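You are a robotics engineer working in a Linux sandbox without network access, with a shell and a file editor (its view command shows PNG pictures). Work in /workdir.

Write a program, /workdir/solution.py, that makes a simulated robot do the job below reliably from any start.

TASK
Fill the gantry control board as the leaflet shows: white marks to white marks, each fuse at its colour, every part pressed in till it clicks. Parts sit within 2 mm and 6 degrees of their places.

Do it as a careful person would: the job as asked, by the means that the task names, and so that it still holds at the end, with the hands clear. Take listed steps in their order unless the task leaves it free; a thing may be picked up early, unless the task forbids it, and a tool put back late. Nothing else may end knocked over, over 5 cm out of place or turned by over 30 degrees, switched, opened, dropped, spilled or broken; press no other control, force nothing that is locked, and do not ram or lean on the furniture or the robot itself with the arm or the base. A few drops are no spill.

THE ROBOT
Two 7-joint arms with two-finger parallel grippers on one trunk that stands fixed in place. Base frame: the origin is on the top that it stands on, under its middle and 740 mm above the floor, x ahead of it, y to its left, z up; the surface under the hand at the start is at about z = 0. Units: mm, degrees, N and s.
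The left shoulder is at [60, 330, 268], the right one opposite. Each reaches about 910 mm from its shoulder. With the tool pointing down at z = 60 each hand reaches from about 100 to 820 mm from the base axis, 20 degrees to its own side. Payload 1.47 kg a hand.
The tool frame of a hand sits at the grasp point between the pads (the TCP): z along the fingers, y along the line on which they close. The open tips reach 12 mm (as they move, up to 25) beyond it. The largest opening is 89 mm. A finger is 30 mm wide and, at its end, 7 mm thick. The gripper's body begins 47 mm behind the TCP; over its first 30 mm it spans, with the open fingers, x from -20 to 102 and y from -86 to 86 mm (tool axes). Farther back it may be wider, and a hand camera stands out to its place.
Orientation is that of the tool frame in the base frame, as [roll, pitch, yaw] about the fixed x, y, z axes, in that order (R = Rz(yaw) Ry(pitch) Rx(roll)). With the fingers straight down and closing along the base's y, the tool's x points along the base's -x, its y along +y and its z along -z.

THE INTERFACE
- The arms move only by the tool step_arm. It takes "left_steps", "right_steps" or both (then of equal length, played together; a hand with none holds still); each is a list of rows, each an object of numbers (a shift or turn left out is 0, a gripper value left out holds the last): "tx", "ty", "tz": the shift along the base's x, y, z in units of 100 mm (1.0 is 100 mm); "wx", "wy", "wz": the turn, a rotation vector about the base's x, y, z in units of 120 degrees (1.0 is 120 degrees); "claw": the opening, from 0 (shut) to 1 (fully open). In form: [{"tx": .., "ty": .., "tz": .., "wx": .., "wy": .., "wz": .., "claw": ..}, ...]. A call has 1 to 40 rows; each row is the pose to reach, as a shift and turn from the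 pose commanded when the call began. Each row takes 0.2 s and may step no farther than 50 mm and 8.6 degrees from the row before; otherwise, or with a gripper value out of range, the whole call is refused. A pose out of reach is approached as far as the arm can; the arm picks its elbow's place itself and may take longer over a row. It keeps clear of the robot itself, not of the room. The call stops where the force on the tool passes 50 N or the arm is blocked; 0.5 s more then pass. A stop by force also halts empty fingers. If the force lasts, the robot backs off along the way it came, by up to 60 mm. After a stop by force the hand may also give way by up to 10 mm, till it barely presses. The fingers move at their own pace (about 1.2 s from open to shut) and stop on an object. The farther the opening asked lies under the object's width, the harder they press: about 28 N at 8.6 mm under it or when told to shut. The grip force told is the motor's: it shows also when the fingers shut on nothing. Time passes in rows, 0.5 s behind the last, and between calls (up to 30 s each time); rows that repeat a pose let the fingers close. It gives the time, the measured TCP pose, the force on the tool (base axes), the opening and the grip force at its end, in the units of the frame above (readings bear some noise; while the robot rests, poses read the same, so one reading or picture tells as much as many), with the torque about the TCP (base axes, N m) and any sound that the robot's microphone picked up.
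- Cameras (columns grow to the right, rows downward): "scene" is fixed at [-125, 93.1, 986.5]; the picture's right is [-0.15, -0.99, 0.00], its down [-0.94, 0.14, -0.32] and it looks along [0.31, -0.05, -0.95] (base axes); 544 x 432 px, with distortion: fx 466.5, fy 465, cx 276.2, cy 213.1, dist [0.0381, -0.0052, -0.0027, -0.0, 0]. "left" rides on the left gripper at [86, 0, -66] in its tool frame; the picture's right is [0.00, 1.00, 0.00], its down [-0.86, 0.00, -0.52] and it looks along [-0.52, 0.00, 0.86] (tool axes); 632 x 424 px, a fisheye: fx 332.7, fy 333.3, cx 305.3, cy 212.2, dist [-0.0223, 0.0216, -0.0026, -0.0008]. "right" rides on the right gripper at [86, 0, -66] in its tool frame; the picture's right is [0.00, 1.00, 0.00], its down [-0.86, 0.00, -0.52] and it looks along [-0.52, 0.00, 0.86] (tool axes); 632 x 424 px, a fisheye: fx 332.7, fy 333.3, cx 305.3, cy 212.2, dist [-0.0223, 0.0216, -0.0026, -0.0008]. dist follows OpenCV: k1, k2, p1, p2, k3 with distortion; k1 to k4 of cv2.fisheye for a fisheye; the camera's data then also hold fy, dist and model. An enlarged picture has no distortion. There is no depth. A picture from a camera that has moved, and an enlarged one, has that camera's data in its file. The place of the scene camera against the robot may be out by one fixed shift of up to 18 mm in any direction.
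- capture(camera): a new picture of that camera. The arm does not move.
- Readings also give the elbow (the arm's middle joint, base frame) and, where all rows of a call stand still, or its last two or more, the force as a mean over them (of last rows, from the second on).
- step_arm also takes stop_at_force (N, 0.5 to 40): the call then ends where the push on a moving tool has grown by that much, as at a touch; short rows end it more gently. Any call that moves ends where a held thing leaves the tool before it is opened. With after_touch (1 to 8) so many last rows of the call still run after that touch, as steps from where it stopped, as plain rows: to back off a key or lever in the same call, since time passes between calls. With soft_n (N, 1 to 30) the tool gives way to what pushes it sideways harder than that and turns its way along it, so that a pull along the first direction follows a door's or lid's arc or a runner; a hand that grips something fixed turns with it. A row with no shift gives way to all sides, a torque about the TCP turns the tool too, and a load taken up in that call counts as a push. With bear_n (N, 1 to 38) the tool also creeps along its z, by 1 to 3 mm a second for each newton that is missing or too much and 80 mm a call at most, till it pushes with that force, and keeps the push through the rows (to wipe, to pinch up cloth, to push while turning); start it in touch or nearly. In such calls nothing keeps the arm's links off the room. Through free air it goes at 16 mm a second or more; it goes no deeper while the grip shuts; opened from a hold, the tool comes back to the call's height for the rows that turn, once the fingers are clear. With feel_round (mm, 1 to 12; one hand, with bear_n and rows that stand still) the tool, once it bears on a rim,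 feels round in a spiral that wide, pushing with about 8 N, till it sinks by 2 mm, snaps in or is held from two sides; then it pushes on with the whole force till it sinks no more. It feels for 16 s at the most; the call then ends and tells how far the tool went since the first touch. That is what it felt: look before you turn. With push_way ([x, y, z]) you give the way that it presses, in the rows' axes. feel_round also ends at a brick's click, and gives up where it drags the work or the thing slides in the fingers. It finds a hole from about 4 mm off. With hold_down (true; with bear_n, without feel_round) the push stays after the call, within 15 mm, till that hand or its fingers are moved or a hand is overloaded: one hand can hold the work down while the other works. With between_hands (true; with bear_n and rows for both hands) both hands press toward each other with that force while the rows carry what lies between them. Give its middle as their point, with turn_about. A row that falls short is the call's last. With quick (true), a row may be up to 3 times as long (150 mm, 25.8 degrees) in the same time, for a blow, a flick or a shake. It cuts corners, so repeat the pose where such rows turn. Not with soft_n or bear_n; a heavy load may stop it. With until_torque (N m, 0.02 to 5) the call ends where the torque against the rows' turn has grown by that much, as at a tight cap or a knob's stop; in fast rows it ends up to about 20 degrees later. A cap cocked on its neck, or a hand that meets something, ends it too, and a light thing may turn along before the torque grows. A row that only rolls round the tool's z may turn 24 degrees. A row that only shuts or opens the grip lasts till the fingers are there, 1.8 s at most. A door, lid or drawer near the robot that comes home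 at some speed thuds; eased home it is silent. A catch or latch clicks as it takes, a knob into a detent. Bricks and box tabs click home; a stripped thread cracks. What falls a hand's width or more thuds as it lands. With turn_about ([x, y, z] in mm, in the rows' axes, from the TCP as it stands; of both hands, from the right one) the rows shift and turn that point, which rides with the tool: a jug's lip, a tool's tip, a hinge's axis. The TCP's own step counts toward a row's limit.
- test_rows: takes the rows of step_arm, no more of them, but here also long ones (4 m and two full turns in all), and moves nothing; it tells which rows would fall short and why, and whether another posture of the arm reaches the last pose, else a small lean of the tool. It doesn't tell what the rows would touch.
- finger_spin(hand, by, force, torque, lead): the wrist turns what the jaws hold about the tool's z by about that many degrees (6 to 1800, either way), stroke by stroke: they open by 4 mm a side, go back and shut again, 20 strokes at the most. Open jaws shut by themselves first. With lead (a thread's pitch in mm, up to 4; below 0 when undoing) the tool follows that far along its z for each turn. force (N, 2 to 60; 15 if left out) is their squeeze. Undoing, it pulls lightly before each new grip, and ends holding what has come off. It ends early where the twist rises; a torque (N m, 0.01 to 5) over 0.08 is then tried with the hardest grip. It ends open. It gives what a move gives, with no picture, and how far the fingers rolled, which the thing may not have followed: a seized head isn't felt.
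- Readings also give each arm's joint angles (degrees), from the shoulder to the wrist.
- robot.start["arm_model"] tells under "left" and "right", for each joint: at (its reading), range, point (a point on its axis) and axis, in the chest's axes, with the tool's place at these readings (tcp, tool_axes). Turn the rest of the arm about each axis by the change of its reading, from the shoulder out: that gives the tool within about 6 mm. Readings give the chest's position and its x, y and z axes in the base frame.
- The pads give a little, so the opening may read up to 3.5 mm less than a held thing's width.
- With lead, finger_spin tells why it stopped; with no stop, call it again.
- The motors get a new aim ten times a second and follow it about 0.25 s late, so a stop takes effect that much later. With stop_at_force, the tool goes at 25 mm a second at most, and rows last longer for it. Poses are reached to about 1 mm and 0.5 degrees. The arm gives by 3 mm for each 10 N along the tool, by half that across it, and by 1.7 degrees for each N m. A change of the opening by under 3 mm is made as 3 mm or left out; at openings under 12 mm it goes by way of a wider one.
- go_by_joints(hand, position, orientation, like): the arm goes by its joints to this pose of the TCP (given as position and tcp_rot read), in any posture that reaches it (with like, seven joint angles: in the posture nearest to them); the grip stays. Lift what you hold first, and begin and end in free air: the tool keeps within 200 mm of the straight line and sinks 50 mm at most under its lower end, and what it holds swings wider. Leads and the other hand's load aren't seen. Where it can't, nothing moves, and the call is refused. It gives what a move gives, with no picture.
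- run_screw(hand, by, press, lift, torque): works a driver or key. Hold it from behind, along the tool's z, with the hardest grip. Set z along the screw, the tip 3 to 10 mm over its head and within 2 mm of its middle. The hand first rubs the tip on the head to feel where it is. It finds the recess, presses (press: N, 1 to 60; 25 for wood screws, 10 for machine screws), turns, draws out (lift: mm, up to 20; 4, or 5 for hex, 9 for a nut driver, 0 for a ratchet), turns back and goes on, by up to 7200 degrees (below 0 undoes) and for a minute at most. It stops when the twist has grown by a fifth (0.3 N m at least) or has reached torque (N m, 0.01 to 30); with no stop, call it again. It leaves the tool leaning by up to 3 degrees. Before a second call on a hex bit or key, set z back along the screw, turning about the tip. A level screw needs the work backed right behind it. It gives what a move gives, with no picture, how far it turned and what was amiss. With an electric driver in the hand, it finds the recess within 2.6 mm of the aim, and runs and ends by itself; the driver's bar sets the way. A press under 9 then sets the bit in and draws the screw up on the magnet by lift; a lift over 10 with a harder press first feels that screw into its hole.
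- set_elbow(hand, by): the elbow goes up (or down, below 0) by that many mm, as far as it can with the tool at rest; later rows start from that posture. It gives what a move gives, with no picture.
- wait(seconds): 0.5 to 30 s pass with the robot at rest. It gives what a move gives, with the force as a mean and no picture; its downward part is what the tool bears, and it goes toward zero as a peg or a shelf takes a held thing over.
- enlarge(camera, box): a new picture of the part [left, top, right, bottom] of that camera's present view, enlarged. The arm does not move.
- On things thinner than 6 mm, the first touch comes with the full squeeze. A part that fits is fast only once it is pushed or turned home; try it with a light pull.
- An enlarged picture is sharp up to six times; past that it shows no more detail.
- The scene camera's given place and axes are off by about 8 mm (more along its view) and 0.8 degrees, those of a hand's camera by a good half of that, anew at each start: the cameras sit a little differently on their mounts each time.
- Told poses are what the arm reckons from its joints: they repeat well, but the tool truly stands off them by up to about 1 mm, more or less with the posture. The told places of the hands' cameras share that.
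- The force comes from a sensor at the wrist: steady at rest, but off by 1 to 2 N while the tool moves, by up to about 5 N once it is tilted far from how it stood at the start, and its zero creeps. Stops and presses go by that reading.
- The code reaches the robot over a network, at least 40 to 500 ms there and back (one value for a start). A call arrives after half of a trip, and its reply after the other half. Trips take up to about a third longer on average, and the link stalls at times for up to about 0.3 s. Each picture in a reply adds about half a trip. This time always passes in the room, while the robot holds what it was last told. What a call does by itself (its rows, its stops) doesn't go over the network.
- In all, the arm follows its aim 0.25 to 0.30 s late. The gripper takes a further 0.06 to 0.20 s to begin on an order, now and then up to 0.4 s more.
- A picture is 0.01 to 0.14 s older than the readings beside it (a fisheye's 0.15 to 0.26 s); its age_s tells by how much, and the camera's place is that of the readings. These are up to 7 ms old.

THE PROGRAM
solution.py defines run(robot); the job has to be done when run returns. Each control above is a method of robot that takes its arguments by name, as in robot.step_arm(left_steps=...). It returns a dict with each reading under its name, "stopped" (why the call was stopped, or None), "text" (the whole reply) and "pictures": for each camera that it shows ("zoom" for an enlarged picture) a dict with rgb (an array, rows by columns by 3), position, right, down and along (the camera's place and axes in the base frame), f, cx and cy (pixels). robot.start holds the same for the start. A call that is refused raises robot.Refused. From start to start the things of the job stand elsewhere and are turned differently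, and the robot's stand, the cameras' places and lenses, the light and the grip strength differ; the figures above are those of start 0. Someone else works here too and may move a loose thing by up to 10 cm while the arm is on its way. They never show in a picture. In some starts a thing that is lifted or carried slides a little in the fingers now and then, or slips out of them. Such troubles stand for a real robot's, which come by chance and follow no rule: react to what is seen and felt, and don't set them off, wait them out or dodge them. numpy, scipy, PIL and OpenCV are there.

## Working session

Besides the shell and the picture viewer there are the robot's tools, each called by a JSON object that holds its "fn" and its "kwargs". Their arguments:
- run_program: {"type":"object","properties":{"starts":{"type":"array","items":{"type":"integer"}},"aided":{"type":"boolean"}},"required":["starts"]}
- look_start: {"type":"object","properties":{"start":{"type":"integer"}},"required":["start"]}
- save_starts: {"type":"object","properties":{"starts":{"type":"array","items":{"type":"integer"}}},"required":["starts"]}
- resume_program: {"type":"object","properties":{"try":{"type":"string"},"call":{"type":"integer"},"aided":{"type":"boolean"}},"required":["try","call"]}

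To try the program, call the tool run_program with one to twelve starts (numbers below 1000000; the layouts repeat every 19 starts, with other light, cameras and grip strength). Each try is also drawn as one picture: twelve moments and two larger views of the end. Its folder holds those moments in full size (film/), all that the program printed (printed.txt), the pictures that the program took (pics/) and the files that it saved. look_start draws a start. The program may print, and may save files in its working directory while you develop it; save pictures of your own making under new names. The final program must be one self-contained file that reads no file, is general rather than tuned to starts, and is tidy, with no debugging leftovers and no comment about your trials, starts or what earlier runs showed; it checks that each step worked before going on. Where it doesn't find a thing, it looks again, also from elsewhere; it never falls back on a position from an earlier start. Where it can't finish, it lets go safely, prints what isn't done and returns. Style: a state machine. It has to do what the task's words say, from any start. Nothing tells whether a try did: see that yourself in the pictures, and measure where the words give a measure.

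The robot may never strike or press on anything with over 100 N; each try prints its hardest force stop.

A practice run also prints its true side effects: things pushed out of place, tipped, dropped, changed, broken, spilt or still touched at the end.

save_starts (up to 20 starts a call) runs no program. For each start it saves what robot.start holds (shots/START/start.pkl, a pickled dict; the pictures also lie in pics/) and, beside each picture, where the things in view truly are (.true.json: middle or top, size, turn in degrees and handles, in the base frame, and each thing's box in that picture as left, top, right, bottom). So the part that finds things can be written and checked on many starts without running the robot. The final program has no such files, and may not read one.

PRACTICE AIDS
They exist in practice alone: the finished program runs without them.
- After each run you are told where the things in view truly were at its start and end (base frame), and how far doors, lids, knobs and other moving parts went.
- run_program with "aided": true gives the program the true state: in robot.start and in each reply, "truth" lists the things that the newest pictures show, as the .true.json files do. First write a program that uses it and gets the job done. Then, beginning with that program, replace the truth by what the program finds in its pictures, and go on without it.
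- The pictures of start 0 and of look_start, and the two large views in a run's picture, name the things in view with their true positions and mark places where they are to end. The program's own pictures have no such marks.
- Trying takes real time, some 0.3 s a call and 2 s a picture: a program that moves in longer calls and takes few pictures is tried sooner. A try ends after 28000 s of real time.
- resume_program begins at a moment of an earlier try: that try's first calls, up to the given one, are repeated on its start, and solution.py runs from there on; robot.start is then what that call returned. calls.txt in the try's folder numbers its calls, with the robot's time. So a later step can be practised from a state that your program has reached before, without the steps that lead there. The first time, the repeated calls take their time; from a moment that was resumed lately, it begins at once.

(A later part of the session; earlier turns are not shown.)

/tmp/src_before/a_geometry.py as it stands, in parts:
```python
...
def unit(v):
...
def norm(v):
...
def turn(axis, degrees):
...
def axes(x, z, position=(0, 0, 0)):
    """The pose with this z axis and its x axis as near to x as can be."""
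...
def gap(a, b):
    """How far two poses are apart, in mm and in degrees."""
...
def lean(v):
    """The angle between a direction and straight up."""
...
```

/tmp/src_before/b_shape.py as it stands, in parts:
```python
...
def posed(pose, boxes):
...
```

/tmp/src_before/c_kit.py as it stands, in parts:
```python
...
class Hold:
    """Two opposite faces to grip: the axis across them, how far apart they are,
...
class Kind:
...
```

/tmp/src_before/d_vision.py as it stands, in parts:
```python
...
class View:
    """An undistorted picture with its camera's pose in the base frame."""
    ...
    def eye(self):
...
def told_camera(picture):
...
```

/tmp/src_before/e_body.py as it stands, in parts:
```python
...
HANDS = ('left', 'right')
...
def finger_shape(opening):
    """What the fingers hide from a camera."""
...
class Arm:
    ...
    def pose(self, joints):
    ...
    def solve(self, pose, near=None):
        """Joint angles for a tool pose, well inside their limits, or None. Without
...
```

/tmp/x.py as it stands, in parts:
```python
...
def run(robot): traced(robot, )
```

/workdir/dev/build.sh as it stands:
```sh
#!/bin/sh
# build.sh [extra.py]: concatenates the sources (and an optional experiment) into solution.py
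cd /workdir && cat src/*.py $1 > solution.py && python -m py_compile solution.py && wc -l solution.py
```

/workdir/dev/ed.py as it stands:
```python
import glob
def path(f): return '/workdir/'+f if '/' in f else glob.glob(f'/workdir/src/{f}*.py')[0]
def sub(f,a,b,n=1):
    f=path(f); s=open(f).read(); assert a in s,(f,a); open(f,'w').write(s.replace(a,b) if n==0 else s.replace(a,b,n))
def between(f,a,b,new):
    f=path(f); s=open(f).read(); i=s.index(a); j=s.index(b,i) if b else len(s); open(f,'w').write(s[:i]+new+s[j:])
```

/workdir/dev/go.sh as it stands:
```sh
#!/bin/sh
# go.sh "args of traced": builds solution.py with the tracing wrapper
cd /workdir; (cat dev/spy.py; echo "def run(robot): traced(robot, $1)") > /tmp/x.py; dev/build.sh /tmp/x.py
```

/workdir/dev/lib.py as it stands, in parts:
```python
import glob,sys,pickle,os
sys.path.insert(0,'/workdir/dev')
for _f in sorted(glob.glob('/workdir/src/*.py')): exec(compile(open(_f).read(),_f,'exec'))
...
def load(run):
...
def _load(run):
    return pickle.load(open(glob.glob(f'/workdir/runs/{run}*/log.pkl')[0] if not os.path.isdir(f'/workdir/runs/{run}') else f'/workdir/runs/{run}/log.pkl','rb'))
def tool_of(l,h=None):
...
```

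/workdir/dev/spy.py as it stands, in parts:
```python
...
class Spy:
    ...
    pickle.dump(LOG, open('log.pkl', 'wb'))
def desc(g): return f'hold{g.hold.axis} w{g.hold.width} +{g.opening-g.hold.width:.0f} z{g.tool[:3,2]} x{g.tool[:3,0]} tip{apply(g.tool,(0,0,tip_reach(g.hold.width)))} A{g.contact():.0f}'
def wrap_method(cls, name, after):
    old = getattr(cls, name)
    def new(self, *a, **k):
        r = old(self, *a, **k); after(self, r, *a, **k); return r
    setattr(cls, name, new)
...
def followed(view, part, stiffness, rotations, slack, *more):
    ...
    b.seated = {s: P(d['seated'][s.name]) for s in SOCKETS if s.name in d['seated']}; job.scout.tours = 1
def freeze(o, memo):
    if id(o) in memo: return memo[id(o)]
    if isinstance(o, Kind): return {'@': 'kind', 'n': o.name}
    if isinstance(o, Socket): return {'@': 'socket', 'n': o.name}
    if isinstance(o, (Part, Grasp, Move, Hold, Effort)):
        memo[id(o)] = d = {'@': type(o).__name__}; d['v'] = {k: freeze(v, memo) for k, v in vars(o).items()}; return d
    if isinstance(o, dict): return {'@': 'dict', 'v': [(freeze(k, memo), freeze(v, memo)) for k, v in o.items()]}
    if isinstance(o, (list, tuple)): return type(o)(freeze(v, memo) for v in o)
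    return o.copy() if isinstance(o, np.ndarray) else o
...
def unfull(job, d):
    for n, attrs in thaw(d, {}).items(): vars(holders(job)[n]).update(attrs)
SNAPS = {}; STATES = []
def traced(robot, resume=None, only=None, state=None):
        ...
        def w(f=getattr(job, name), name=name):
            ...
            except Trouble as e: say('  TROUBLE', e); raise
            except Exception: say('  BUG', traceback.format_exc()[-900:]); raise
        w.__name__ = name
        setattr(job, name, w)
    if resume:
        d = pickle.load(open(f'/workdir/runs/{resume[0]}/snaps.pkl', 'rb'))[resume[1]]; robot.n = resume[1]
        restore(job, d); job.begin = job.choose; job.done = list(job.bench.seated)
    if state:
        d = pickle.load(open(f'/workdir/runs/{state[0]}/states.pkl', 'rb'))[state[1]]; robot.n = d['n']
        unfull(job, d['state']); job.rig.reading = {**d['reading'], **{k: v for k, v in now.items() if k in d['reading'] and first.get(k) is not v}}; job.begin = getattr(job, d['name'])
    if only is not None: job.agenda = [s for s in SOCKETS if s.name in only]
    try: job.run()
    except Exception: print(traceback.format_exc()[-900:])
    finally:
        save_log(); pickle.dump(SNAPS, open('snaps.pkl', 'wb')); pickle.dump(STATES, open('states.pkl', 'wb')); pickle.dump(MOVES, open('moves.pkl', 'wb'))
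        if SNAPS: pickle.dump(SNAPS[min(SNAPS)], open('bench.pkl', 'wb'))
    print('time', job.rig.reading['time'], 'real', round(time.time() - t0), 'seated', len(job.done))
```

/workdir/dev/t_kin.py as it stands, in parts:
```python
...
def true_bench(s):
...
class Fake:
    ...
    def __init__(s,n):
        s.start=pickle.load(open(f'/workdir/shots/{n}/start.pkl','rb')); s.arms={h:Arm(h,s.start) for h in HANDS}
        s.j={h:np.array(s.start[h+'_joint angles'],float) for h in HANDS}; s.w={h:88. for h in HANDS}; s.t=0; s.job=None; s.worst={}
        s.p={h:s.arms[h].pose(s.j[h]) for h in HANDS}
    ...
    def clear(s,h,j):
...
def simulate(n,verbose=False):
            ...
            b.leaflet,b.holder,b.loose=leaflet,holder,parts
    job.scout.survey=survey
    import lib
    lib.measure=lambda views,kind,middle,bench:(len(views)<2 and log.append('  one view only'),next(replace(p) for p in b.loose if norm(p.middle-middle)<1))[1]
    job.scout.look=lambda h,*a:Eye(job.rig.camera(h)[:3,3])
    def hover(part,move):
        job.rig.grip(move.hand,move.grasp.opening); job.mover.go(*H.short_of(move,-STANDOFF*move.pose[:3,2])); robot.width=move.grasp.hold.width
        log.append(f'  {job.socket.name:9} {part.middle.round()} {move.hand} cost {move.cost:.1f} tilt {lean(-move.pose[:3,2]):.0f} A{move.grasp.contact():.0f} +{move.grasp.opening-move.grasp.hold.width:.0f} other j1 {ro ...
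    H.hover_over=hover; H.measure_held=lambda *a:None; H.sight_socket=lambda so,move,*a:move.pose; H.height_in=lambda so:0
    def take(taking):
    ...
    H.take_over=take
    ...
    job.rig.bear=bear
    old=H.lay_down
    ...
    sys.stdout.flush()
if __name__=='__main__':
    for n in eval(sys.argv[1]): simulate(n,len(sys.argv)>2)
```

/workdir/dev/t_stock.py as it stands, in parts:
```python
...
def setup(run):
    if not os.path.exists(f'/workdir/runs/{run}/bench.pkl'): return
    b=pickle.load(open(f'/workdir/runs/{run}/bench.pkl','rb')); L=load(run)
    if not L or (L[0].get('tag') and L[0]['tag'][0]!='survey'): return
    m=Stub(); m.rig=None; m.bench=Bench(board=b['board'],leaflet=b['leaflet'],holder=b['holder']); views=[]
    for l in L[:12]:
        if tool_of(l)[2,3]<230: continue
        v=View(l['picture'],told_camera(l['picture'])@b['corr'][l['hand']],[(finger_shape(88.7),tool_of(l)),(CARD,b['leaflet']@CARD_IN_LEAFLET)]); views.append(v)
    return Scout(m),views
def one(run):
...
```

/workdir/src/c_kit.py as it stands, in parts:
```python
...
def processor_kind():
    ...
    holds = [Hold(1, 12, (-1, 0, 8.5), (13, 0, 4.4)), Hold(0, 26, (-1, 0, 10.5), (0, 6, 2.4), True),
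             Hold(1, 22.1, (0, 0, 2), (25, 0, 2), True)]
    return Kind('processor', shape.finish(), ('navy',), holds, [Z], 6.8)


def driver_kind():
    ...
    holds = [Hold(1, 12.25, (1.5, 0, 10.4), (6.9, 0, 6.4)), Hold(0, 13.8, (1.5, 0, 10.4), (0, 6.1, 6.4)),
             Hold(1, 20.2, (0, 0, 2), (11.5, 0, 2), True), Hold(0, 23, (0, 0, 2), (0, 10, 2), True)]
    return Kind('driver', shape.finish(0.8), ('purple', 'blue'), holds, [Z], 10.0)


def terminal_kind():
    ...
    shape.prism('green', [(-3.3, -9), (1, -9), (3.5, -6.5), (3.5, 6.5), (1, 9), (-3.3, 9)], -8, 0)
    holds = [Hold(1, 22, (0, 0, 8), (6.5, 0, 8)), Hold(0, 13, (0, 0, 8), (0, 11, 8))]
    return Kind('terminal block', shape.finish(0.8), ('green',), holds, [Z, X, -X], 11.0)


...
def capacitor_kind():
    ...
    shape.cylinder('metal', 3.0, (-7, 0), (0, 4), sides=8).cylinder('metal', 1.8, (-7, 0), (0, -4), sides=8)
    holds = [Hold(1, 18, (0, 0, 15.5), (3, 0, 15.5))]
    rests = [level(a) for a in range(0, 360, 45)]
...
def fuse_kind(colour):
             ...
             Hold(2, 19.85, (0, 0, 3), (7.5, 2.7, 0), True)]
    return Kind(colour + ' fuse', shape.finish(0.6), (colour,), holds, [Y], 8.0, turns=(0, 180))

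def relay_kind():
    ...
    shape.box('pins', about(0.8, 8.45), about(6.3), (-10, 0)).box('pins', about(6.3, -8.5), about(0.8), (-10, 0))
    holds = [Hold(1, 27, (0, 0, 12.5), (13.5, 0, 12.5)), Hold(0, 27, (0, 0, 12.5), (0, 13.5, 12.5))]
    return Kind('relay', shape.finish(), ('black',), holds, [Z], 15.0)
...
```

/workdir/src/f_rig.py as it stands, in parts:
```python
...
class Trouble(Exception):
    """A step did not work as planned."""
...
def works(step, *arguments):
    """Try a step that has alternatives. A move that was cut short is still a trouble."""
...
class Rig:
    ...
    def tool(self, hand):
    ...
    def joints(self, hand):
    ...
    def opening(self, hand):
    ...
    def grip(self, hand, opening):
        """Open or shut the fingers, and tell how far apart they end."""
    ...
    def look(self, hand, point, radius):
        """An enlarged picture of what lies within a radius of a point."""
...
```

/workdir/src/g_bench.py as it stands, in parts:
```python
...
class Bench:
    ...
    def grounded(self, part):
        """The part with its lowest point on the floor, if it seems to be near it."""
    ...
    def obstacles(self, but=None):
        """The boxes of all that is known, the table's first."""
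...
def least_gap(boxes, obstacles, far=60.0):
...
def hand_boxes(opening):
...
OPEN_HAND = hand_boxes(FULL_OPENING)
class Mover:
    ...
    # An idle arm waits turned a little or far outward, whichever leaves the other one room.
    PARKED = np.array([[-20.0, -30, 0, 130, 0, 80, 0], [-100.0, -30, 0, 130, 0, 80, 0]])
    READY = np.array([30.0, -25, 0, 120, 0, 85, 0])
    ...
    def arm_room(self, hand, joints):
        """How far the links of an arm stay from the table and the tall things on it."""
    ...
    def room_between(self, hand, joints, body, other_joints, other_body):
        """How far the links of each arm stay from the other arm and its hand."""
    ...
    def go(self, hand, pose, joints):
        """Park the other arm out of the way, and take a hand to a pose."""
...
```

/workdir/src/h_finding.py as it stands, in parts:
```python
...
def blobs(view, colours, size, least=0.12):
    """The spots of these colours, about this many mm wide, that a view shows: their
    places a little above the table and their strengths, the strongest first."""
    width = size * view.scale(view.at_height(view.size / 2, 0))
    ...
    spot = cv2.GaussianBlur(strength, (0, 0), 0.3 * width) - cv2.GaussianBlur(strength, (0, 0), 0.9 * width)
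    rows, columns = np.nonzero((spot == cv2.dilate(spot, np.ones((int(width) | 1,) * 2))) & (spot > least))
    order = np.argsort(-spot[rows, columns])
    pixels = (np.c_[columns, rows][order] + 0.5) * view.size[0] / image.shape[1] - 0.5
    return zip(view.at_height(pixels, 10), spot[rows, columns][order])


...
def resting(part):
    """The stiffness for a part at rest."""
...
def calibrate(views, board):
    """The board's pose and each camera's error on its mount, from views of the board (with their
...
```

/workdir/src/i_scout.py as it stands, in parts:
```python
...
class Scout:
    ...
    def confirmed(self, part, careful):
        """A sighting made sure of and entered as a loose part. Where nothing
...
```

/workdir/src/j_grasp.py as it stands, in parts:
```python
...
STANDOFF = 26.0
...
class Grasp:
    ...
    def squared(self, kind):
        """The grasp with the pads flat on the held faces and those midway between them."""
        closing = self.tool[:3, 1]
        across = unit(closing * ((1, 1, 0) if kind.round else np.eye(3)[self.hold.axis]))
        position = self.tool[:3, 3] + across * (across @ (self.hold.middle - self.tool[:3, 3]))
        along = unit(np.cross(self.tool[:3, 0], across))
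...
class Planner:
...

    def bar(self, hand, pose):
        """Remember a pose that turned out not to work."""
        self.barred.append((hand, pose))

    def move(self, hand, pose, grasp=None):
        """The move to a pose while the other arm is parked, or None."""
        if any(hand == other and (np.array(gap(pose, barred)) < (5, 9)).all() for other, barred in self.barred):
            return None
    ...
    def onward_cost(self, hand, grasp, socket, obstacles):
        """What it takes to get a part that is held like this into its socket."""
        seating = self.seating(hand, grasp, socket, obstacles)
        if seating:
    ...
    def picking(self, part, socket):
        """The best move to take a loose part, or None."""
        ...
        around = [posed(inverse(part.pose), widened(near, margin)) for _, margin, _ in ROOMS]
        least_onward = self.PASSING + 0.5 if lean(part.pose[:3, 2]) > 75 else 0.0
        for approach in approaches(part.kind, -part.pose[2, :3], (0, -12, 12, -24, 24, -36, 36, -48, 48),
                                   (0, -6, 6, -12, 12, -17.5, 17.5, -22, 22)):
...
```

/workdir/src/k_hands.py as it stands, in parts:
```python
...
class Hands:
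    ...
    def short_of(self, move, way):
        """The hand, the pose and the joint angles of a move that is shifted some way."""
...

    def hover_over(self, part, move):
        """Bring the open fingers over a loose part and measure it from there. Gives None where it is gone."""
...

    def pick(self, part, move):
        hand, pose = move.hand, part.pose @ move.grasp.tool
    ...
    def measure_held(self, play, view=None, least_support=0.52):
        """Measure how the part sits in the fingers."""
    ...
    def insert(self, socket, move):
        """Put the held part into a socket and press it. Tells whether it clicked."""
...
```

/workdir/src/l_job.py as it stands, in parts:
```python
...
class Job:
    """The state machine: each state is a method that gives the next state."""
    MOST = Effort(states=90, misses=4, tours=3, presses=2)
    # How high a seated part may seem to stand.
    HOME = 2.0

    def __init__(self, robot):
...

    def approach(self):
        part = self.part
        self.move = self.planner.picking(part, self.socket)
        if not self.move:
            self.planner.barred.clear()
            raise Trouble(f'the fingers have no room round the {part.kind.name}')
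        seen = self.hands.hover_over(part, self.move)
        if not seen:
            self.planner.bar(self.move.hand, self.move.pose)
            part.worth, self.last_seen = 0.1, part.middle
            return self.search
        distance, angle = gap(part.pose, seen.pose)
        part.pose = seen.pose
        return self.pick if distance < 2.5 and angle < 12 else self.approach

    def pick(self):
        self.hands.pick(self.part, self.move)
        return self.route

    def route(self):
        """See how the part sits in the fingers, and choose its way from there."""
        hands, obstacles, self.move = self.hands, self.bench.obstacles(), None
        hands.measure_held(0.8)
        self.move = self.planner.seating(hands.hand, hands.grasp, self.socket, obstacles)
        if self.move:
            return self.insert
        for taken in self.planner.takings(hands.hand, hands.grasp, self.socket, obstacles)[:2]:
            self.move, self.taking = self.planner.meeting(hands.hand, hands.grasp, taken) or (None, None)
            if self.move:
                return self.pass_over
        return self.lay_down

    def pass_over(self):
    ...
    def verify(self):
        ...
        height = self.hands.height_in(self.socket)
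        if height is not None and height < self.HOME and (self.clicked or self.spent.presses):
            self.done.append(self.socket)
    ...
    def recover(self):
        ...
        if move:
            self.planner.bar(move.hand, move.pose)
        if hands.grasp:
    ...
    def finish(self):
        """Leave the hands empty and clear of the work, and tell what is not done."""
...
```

```bash
cd /workdir/dev && cat t_r8.py; python - <<'E'
import sys; sys.path.insert(0,'/workdir/dev')
from ed import *
sub('dev/t_stock.py',"    if not os.path.exists(f'/workdir/runs/{run}/bench.pkl'): return\n","""    if not os.path.exists(f'/workdir/runs/{run}/bench.pkl'):
        from t_kin import true_bench
        L=load(run); bd,lf,ho,_=true_bench(int(run.split('start')[1])); corr={h:np.eye(4) for h in HANDS}
        V=[(l['hand'],View(l['picture'],told_camera(l['picture']),[(finger_shape(88.7),tool_of(l))])) for l in L if abs(tool_of(l)[2,3]-175)<2]
        try: bd,corr=calibrate(V,bd)
        except Exception as e: print('no calibration',run,e)
        pickle.dump(dict(board=bd,leaflet=lf,holder=ho,corr=corr),open(f'/workdir/runs/{run}/bench.pkl','wb'))
""")
sub('dev/t_stock.py',"    if not L or (L[0].get('tag') and L[0]['tag'][0]!='survey'): return\n","    if not L or (isinstance(L[0]['tag'][0],str) and L[0]['tag'][0]!='survey'): return\n")
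sub('h','''    """The spots of these colours, about this many mm wide, that a view shows: their
    places a little above the table and their strengths, the strongest first."""''','''    """The spots of these colours, about this many mm wide, that a view shows: their places a little
    above the table and their strengths, the strongest first. A piece of a line counts as weak."""''')
sub('h','''    rows, columns = np.nonzero((spot == cv2.dilate(spot, np.ones((int(width) | 1,) * 2))) & (spot > least))
''','''    rows, columns = np.nonzero((spot == cv2.dilate(spot, np.ones((int(width) | 1,) * 2))) & (spot > least))
    soft = cv2.GaussianBlur(strength, (0, 0), 0.5 * width)
    xx, xy, yy = (cv2.Sobel(soft, -1, 2 - n, n) for n in range(3))
    spot *= np.clip(1.2 - np.hypot(xx - yy, 2 * xy) / np.maximum(-xx - yy, 1e-6), 0.2, 1)
''')
sub('c',"return Kind(colour + ' fuse', shape.finish(0.6), (colour,), holds, [Y], 8.0, turns=(0, 180))","return Kind(colour + ' fuse', shape.finish(0.6), (colour,), holds, [Y, X, -Z], 8.0, turns=(0, 180))")
E
export OMP_NUM_THREADS=1; (python t_stock.py '[::2]' > /tmp/a.txt 2>&1 &); python t_stock.py '[1::2]' > /tmp/b.txt 2>&1; while pgrep -f t_stock.py >/dev/null; do sleep 2; done; cat /tmp/a.txt /tmp/b.txt
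```

```text
import t_kin, lib
from lib import *
old=Mover.route; count=[0]
def route(self,hand,pose,joints):
    try: return old(self,hand,pose,joints)
    except Trouble:
        count[0]+=1
        arm,other=self.rig.arms[hand],OTHER[hand]; body,ob=self.body(hand),self.body(other)
        obstacles=np.vstack([self.bench.obstacles(),posed(self.rig.tool(other),ob)])
        room=lambda j:np.r_[gaps_to(posed(arm.pose(j),body),obstacles,14).min(),self.arm_room(hand,j),self.own_room(hand,j,body),self.room_between(hand,j,body,self.rig.joints(other),ob)].round()
        print('FAIL',hand,'other',self.rig.joints(other).round())
        for name,p,j in(('start',self.rig.aim[hand],self.rig.joints(hand)),('end',pose,joints)):
            print(' ',name,p[:3,3].round(),p[:3,2].round(2),p[:3,0].round(2),j.round(),room(j))
            for q,k in self.stops_near(hand,p,j): print('     ',q[:3,3].round(),k.round(),room(k))
        st=self.stops_near(hand,pose,joints); t=self.way_test(hand,self.rig.joints(hand),joints)
        print([t(k,joints) for q,k in st],t(st[-1][1],st[-2][1]),t(self.rig.joints(hand),st[-1][1]))
        for j in np.linspace(st[-2][1],joints,8): print(arm.pose(j)[:3,3].round(),room(j),box_gaps(posed(arm.pose(j),body),TABLE).min().round())
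        if count[0]>=int(sys.argv[2]): sys.exit()
        raise
Mover.route=route
t_kin.simulate(int(sys.argv[1]))
no calibration 010_start12 the cameras do not see the board well
== 010_start12 views 12 cpu 22 least termin 0.40 termin 0.48 red fu 0.49
   doubtful [('relay', 0.18), ('relay', 0.18), ('capaci', 0.16), ('termin', 0.16)]
no calibration 013_start2 the cameras do not see the board well
== 013_start2 views 12 cpu 20 least proces 0.32 yellow 0.38 driver 0.41
   doubtful [('capaci', 0.17), ('capaci', 0.17), ('capaci', 0.16), ('relay', 0.16)]
no calibration 013_start8 the cameras do not see the board well
== 013_start8 views 12 cpu 28 least red fu 0.37 proces 0.43 termin 0.46
   doubtful [('red fu', 0.17), ('capaci', 0.16), ('capaci', 0.15), ('capaci', 0.15)]
no calibration 013_start15 the cameras do not see the board well
== 013_start15 views 12 cpu 22 least blue f 0.29 termin 0.32 capaci 0.40
   doubtful [('yellow', 0.22), ('capaci', 0.19), ('capaci', 0.17), ('capaci', 0.16)]
== 019_start4 views 12 cpu 21 least red fu 0.35 termin 0.46 termin 0.49
   doubtful [('capaci', 0.16), ('capaci', 0.16), ('capaci', 0.16), ('termin', 0.16)]
== 027_start1 views 12 cpu 26 least blue f 0.24 capaci 0.48 driver 0.52
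   doubtful [('red fu', 0.25), ('yellow', 0.24), ('red fu', 0.18), ('capaci', 0.16)]
== 028_start25 views 12 cpu 22 least red fu 0.44 termin 0.49 termin 0.50
   doubtful [('capaci', 0.17), ('capaci', 0.16), ('capaci', 0.16), ('capaci', 0.15)]
no calibration 010_start13 the cameras do not see the board well
== 010_start13 views 12 cpu 20 least termin 0.45 yellow 0.47 capaci 0.49
   doubtful [('red fu', 0.32), ('blue f', 0.27), ('capaci', 0.17), ('capaci', 0.16)]
no calibration 013_start6 the cameras do not see the board well
== 013_start6 views 12 cpu 22 least proces 0.30 termin 0.37 termin 0.39
   doubtful [('capaci', 0.17), ('capaci', 0.15), ('relay', 0.15), ('capaci', 0.15)]
no calibration 013_start11 the cameras do not see the board well
== 013_start11 views 12 cpu 23 least termin 0.23 yellow 0.30 termin 0.33
   doubtful [('blue f', 0.3), ('capaci', 0.19), ('capaci', 0.16), ('capaci', 0.16)]
no calibration 013_start18 the cameras do not see the board well
== 013_start18 views 12 cpu 22 least blue f 0.37 termin 0.42 termin 0.45
   doubtful [('red fu', 0.26), ('yellow', 0.24), ('blue f', 0.24), ('blue f', 0.24)]
== 024_start0 views 12 cpu 21 least proces 0.42 termin 0.44 blue f 0.44
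   doubtful [('capaci', 0.2), ('capaci', 0.16), ('capaci', 0.16), ('capaci', 0.16)]
== 028_start22 views 12 cpu 20 least red fu 0.33 termin 0.44 blue f 0.50
   doubtful [('capaci', 0.16), ('capaci', 0.16), ('capaci', 0.16), ('capaci', 0.15)]
```

```bash
cd /workdir/dev && OMP_NUM_THREADS=1 python t_r8.py 3 1
```

```text
FAIL right other [-100.  -30.    0.  130.    0.   80.   60.]
  start [ 366. -442.  318.] [ 0.  0. -1.] [ 0.17 -0.98 -0.  ] [-20. -30.   0. 130.   0.  80.  60.] [ 14. 167. 177. 368.]
      [ 366. -442.  368.] [-20. -29.  -0. 121.   0.  88.  60.] [ 14. 172. 196. 369.]
      [ 366. -442.  448.] [-20. -24.  -0. 104.   0. 100.  60.] [ 14. 179. 226. 373.]
      [ 366. -442.  378.] [-20. -28.  -0. 119.   0.  89.  60.] [ 14. 172. 200. 370.]
      [ 365. -402.  358.] [-16. -32.   2. 124.   1.  87.  66.] [ 14. 171. 188. 371.]
      [ 364. -342.  418.] [-10. -30.   5. 113.   3.  97.  75.] [ 14. 179. 209. 379.]
  end [ 36. 155.  64.] [-0.09 -0.19 -0.98] [-0.44 -0.87  0.21] [  91.   23.    0.  113.    7.   54. -157.] [ 14.   8. 210.  -5.]
      [ 36. 155. 114.] [  91.   19.   -0.  111.    6.   61. -156.] [ 14.   9. 214. -39.]
      [ 36. 155. 194.] [  90.   13.   -0.  105.    6.   73. -155.] [ 14.  10. 225. -69.]
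      [ 42. 166. 123.] [  90.   20.   -0.  108.    6.   63. -156.] [ 14.  13. 220. -54.]
      [ 65. 127. 104.] [  88.   15.   -0.  118.    6.   58. -159.] [ 14.  26. 201. -17.]
      [108.  86. 164.] [  83.    3.   -1.  122.    4.   66. -164.] [ 14.  44. 193.  16.]
[False, False, False, False, False] False True
[ 65. 127. 104.] [ 14.  26. 201. -17.] 77.0
[ 61. 131.  99.] [ 14.  24. 203. -18.] 71.0
[ 57. 136.  93.] [ 14.  22. 204. -18.] 66.0
[ 53. 140.  88.] [ 14.  19. 205. -17.] 60.0
[ 49. 144.  82.] [ 14.  16. 207. -15.] 54.0
[ 45. 148.  76.] [ 14.  14. 208. -13.] 49.0
[ 40. 151.  70.] [ 14.  11. 209.  -9.] 43.0
[ 36. 155.  64.] [ 14.   8. 210.  -5.] 37.0
```

```bash
cd /workdir/dev && cat > t_park.py <<'E'
import t_kin
from lib import *
r=t_kin.Fake(3); job=Job(r); m=job.mover; b=job.bench; b.board,b.leaflet,b.holder,_=t_kin.true_bench(3)
cands=[[-20,-30,0,130,0,80,0],[-100,-30,0,130,0,80,0],[-60,-30,0,130,0,80,0],[-60,0,0,100,0,80,0],[-60,0,0,110,0,90,0],[-90,0,0,105,0,95,0],[-45,0,0,105,0,95,0],[-20,0,0,105,0,95,0],[-60,-10,0,110,0,90,0],[-60,10,0,90,0,100,0]]
A=job.rig.arms['right']
tests=[np.array(j,float) for j in ([91,23,0,113,7,54,-157],[90,13,0,105,6,73,-155])]
for p in ([122,221,60],[234,372,60],[170,300,60],[150,250,60],[100,150,60],[60,100,60]):
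    tests.append(A.solve(axes(X,-Z,p)) if A.solve(axes(X,-Z,p)) is not None else A.solve(axes(-X,-Z,p)))
for c in cands:
    c=np.array(c,float); p=job.rig.arms['left'].pose(c)
    print(c,p[:3,3].round(),p[:3,2].round(1),'room',round(m.arm_room('left',c)),round(least_gap(posed(p,OPEN_HAND),b.obstacles(),200)),[round(m.room_between('right',j,hand_boxes(30),c,OPEN_HAND)) for j in tests])
E
python t_park.py
```

```text
[-20. -30.   0. 130.   0.  80.   0.] [366. 441. 318.] [-0. -0. -1.] room 168 66 [-57, -42, -46, 2, -42, -37, 9, 47]
[-100.  -30.    0.  130.    0.   80.    0.] [  3. 651. 318.] [-0. -0. -1.] room 149 146 [-9, -70, -24, -52, -69, -48, 28, 72]
[-60. -30.   0. 130.   0.  80.   0.] [223. 612. 318.] [-0. -0. -1.] room 150 146 [-38, -42, -59, -31, -57, -55, -1, 48]
[-60.   0.   0. 100.   0.  80.   0.] [299. 745. 331.] [-0. -0. -1.] room 211 105 [9, 15, -28, -45, -52, -49, 44, 97]
[-60.   0.   0. 110.   0.  90.   0.] [254. 666. 259.] [-0.2 -0.3 -0.9] room 164 82 [9, 15, -28, -45, -52, -49, 44, 97]
[-90.   0.   0. 105.   0.  95.   0.] [ 60. 720. 289.] [-0.  -0.3 -0.9] room 225 113 [22, 27, -4, -48, -52, -19, 53, 97]
[-45.   0.   0. 105.   0.  95.   0.] [336. 606. 289.] [-0.2 -0.2 -0.9] room 130 33 [-10, -3, -42, -30, -52, -52, 28, 82]
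[-20.   0.   0. 105.   0.  95.   0.] [427. 464. 289.] [-0.3 -0.1 -0.9] room 115 5 [-37, -29, -45, 1, -53, -34, 12, 63]
[-60. -10.   0. 110.   0.  90.   0.] [252. 662. 326.] [-0.1 -0.2 -1. ] room 226 131 [-6, -6, -38, -40, -53, -51, 32, 89]
[-60.  10.   0.  90.   0. 100.   0.] [280. 711. 306.] [-0.2 -0.3 -0.9] room 180 90 [11, 22, -29, -48, -57, -49, 43, 96]
```

```bash
cd /workdir && python - <<'E'
import cv2,numpy as np,glob
ims=[cv2.imread(f'shots/{s}/pics/000_{c}.png') for s,c in ((0,'scene'),(1,'scene'),(12,'scene'),(3,'scene'))]
cv2.imwrite('viz/a.png',np.vstack([np.hstack(ims[:2]),np.hstack(ims[2:])]))
E
ls runs/028_start22/pics | head; ls runs/028_start22/pics | wc -l
```

```text
000_left.json
000_left.png
000_right.json
000_right.png
000_scene.json
000_scene.png
007_zoom.json
007_zoom.png
010_zoom.json
010_zoom.png
522
```

View /workdir/viz/a.png

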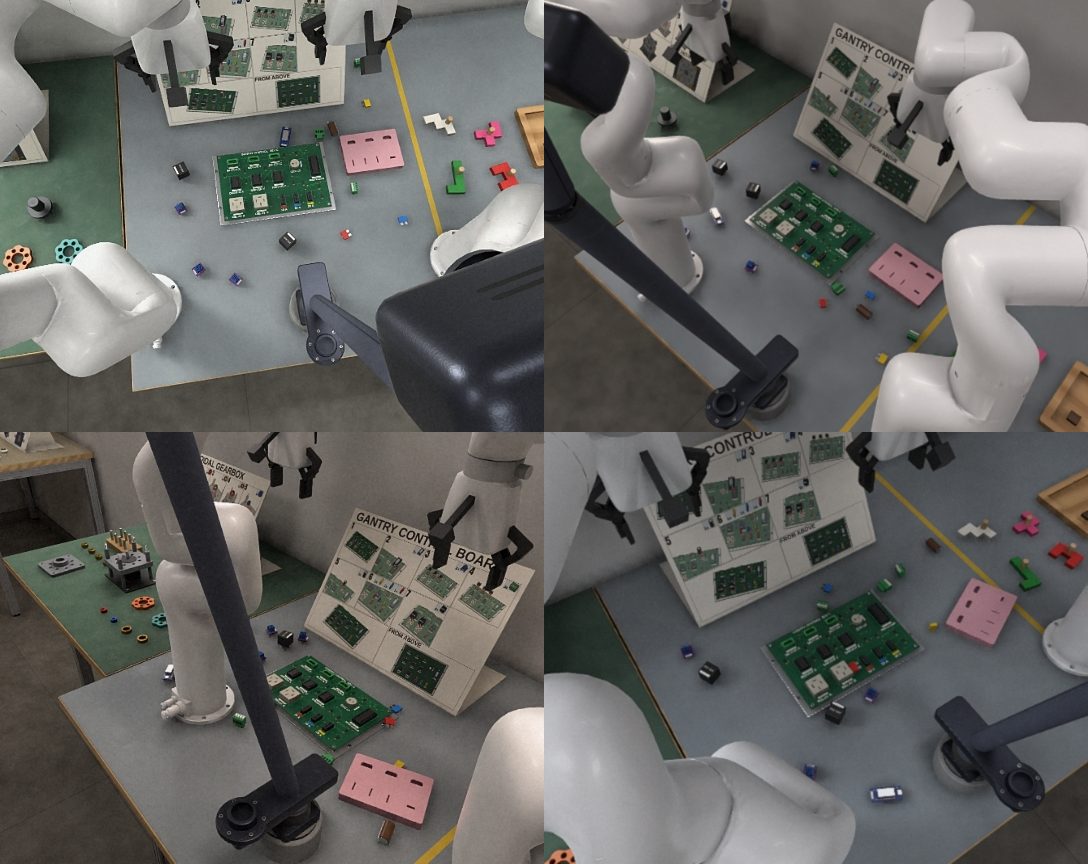

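```bash
cd /workdir/dev && python - <<'E'
import sys; sys.path.insert(0,'/workdir/dev')
from ed import *
sub('g',"[-100.0, -30, 0, 130, 0, 80, 0]])","[-90.0, 0, 0, 103, 0, 90, 0]])")
# spare holds along z
sub('c',"             Hold(1, 22.1, (0, 0, 2), (25, 0, 2), True)]","             Hold(1, 22.1, (0, 0, 2), (25, 0, 2), True), Hold(0, 50, (0, 0, 2), (0, 11, 2), True),\n             Hold(2, 18.9, (-1, 0, 3.45), (13, 6, 0), True)]")
sub('c',"Hold(0, 23, (0, 0, 2), (0, 10, 2), True)]","Hold(0, 23, (0, 0, 2), (0, 10, 2), True),\n             Hold(2, 22.8, (1.5, 0, 5.4), (6.9, 6.1, 0), True)]")
sub('c',"Hold(0, 13, (0, 0, 8), (0, 11, 8))]","Hold(0, 13, (0, 0, 8), (0, 11, 8)),\n             Hold(2, 23.9, (0, 0, 3.95), (3.4, 9, 0), True)]")
sub('c',"holds = [Hold(1, 18, (0, 0, 15.5), (3, 0, 15.5))]","holds = [Hold(1, 18, (0, 0, 15.5), (3, 0, 15.5)), Hold(2, 39, (0, 0, 12.5), (4, 4, 0), True)]")
sub('c',"Hold(0, 27, (0, 0, 12.5), (0, 13.5, 12.5))]","Hold(0, 27, (0, 0, 12.5), (0, 13.5, 12.5)),\n             Hold(2, 35, (0, 0, 7.5), (9, 9, 0), True)]")
E
grep -n "kind.round" ../src/j_grasp.py ../src/k_hands.py
```

```text
../src/j_grasp.py:31:        across = unit(closing * ((1, 1, 0) if kind.round else np.eye(3)[self.hold.axis]))
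../src/j_grasp.py:34:        face = apply(turn(Z, heading(across) - 90), self.hold.points) if kind.round else self.face
../src/j_grasp.py:48:        rolls = (0,) if not kind.round else range(0, 180, 15) if abs(way[2]) > 0.9 else (heading(way),)
../src/j_grasp.py:68:                and (kind.round or box_gaps(posed(tool, fingers), kind.shape.boxes).min() > 0.4))
../src/j_grasp.py:71:    depth = wanted = deepest = min(kind.grip_depth, extent + (4 if kind.round else 2))
../src/j_grasp.py:139:            stripe_hidden = socket.kind.round * (np.degrees(np.arccos(np.clip(-grasp.tool[1, 0], -1, 1))) / 35) ** 2
../src/j_grasp.py:220:        ups = [unit(-grasp.tool[:3, 2] * (1, 1, 0) + 1e-6 * X)] if kind.round else [X, -X, Y, -Y, Z, -Z]
../src/j_grasp.py:224:            steady = kind.round or any(abs(up @ rest) > 0.99 for rest in kind.rests)
../src/k_hands.py:131:        if part.kind.round:
```

```bash
cd /workdir/dev && python - <<'E'
import sys; sys.path.insert(0,'/workdir/dev')
from ed import *
sub('j','''        closing = self.tool[:3, 1]
        across = unit(closing * ((1, 1, 0) if kind.round else np.eye(3)[self.hold.axis]))
''','''        on_sleeve = kind.round and not self.hold.spare
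        across = unit(self.tool[:3, 1] * ((1, 1, 0) if on_sleeve else np.eye(3)[self.hold.axis]))
''')
sub('j',"self.hold.points) if kind.round else self.face","self.hold.points) if on_sleeve else self.face")
sub('j','''    def bar(self, hand, pose):
        """Remember a pose that turned out not to work."""
        self.barred.append((hand, pose))
''','''    def bar(self, move, within=5.0):
        """Keep off a move that turned out not to work, and off those within some mm of it."""
        self.barred.append((move, within))
''')
sub('j',"if any(hand == other and (np.array(gap(pose, barred)) < (5, 9)).all() for other, barred in self.barred):","if any(hand == move.hand and (np.array(gap(pose, move.pose)) < (within, 9)).all() for move, within in self.barred):")
sub('j','''        """What it takes to get a part that is held like this into its socket."""
''','''        """What it takes to get a part that is held like this into its socket; with no socket, out of the way."""
        if not socket:
            return self.SETTING_DOWN
''')
sub('j','''        least_onward = self.PASSING + 0.5 if lean(part.pose[:3, 2]) > 75 else 0.0
''','''        least_onward = self.SETTING_DOWN if not socket else self.PASSING + 0.5 if lean(part.pose[:3, 2]) > 75 else 0.0
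''')
between('k',"    def hover_over(self, part, move):","    def pick(self, part, move):",'''    def hover(self, move):
        """Bring the open fingers over a loose part."""
        self.rig.grip(move.hand, move.grasp.opening)
        self.mover.go(*self.short_of(move, -STANDOFF * move.pose[:3, 2]))

    def sight_loose(self, hand, part):
        """The part as it shows under the hovering fingers, or None where it is gone."""
        view = self.scout.look(hand, part.middle, part.kind.shape.span + 14)
        turns = [turn(Z, quarter + a) for quarter in (0, 90, 180, 270) for a in range(-12, 13, 4)]
        seen = followed(view, self.bench.grounded(part), resting(part), turns, 7)
        return seen if (seen.worth > 0.25 and seen.support > 0.52) or (seen.worth > 0.12 and seen.support > 0.7) else None

''')
between('l',"    def approach(self):","    def pick(self):",'''    def approach(self):
        self.move = self.planner.picking(self.part, self.socket if self.part.kind is self.socket.kind else None)
        if not self.move:
            return self.make_room
        if works(self.hands.hover, self.move):
            return self.aim
        self.planner.bar(self.move, 25.0)
        return self.approach

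    def make_room(self):
        """The fingers cannot get round the part, so its nearest neighbour is moved first."""
        self.planner.barred.clear()
        distance, _, neighbour = min(((norm(other.middle - self.part.middle), id(other), other)
                                      for other in self.bench.loose if other is not self.part), default=(np.inf, 0, None))
        if distance > 80:
            raise Trouble(f'the fingers have no room round the {self.part.kind.name}')
        self.part = self.scout.confirmed(neighbour, True)
        return self.approach if self.part else self.locate

    def aim(self):
        """Measure the part once more from the fingers' place over it."""
        part = self.part
        seen = self.hands.sight_loose(self.move.hand, part)
        if not seen:
            self.planner.bar(self.move)
            part.worth, self.last_seen = 0.1, part.middle
            return self.search
        distance, angle = gap(part.pose, seen.pose)
        part.pose = seen.pose
        return self.pick if distance < 2.5 and angle < 12 else self.approach

''')
sub('l','''        distance, _, neighbour = min(((norm(other.middle - self.part.middle), id(other), other)
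                                      for other in self.bench.loose if other is not self.part), default=(np.inf, 0, None))
        if distance > 80:
            raise Trouble(f'the fingers have no room round the {self.part.kind.name}')
        self.part = self.scout.confirmed(neighbour, True)
''','''        distances = {other: norm(other.middle - self.part.middle) for other in self.bench.loose if other is not self.part}
        if min(distances.values(), default=np.inf) > 80:
            raise Trouble(f'the fingers have no room round the {self.part.kind.name}')
        self.part = self.scout.confirmed(min(distances, key=distances.get), True)
''')
sub('l','''        hands.measure_held(0.8)
''','''        hands.measure_held(0.6)
        if hands.kind is not self.socket.kind:
            return self.lay_down
''')
sub('l',"self.planner.bar(move.hand, move.pose)","self.planner.bar(move)")
sub('l','''    # How high a seated part may seem to stand.
    HOME = 2.0
''','''    # How high a seated part may seem to stand, without and with a click.
    HOME = (2.0, 3.0)
''')
sub('l',"height < self.HOME and","height < self.HOME[self.clicked] and")
sub('dev/t_kin.py',"    def hover(part,move):\n","    def hover(move):\n        part=job.part\n")
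sub('dev/t_kin.py',"    H.hover_over=hover;","    H.hover=hover; H.sight_loose=lambda h,p:p;")
E
cat > t_state.py <<'E'
"""a job restored from a state, on the kinematic stand-in"""
import t_kin
from lib import *
src=open('/workdir/dev/spy.py').read(); exec(src[src.index('def desc('):src.index('def wrap_method')]); exec(src[src.index('def freeze('):src.index('SNAPS = {}')])
def restored(run,i):
    run=glob.glob(f'/workdir/runs/{run}*')[0]; d=pickle.load(open(run+'/states.pkl','rb'))[i]
    r=t_kin.Fake(int(run.split('start')[1])%19); r.start=pickle.load(open(run+'/start.pkl','rb')); job=r.job=Job(r); unfull(job,d['state']); job.rig.reading=dict(d['reading']); job.planner.barred=[]
    for h in HANDS: r.j[h]=job.rig.joints(h); r.p[h]=job.rig.aim[h]; r.w[h]=job.rig.opening(h)
    return job
if __name__=='__main__':
    for i in (74,165):
        job=restored('028_start22',i); t=time.time(); m=job.planner.picking(job.part,job.socket); print(m and (m.hand,m.cost,desc(m.grasp)),time.time()-t)
E
python t_state.py; OMP_NUM_THREADS=1 python t_kin.py '[3]' v &  OMP_NUM_THREADS=1 python t_kin.py '[10,12]'; wait
```

```text
('right', np.float64(12.375145951917219), 'hold2 w23.9 +9 z[-1.    0.01  0.  ] x[0.01 1.   0.  ] tip[ -5.53 -11.97   3.95] A82') 1.5619308948516846
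('right', np.float64(10.980829949980388), 'hold2 w39 +13 z[-1.    0.01  0.  ] x[0.01 1.   0.  ] tip[-8.    0.05 12.5 ] A64') 15.42836594581604
      refused left [366. 442. 318.]
      refused left [274. 636. 319.]
      refused left [274. 636. 319.]
All parts are seated.
== 10: 13 done, robot 596 s, cpu 49 s
  stations 5+5 t=70
  10 A      [350. -24.  15.] right cost 12.4 tilt 0 A48 +13 other j1 -20 spare LAY
  RELAY A   [122. 221.  17.] right cost 1.7 tilt 12 A338 +13 other j1 -90
  RELAY B   [325. 370.  17.] left cost 0.1 tilt 0 A394 +13 other j1 -20
All parts are seated.
== 3: 13 done, robot 636 s, cpu 55 s
  stations 5+5 t=66
  PROCESSOR [ 28. 139.   9.] right cost 3.3 tilt 12 A72 +13 other j1 -90
  DRIVER X  [441. 289.  11.] left cost 0.4 tilt 0 A117 +13 other j1 -20
  DRIVER Y  [124. 221.  11.] right cost 2.2 tilt 12 A118 +13 other j1 -90
  DRIVER Z  [183.  56.  11.] right cost 0.4 tilt 0 A132 +13 other j1 -90
  MOTOR X   [391.  22.  12.] left cost 0.4 tilt 0 A139 +13 other j1 -20
  MOTOR Y   [ 372. -113.    6.] right cost 5.4 tilt 0 A39 +13 other j1 -20 PASS
  MOTOR Z   [ 382. -160.   12.] right cost 0.4 tilt 0 A139 +13 other j1 -20
  2200 uF   [ 406. -267.    9.] right cost 4.7 tilt 0 A78 +13 other j1 -20 PASS
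  20 A      [ 237. -132.    3.] right cost 11.5 tilt 0 A74 +13 other j1 -20 spare LAY
  20 A      [ 330. -163.    3.] right cost 6.6 tilt 0 A18 +13 other j1 -20 PASS
  15 A      [434. -15.   3.] left cost 6.8 tilt 0 A18 +13 other j1 -20 PASS
  10 A      [244.  48.  15.] left cost 20.9 tilt 48 A13 +6 other j1 -20 LAY
  10 A      [290. 238.   9.] left cost 7.4 tilt 12 A17 +13 other j1 -20 PASS
  RELAY A   [370. 276.  17.] left cost 0.1 tilt 0 A394 +13 other j1 -20
  RELAY B   [184. 131.  18.] right cost 0.3 tilt 0 A394 +13 other j1 -20
      refused left [366. 441. 318.]
      refused left [366. 441. 318.]
      refused left [337. 543. 320.]
All parts are seated.
== 12: 13 done, robot 695 s, cpu 74 s
  stations 4+4 t=66
  PROCESSOR [ 54. 448.   9.] left cost 12.9 tilt 36 A37 +13 other j1 -20 LAY
  20 A      [235. -22.   3.] left cost 10.3 tilt 0 A63 +13 other j1 -20 LAY
  15 A      [345.  81.   3.] left cost 11.8 tilt 0 A74 +13 other j1 -20 spare LAY
  RELAY A   [314. 379.  17.] left cost 3.9 tilt 24 A272 +13 other j1 -20
  RELAY B   [278. 496.  17.] left cost 2.5 tilt 12 A338 +13 other j1 -20
```

```bash
cd /workdir && dev/go.sh ""
```

```text
2536 solution.py
```

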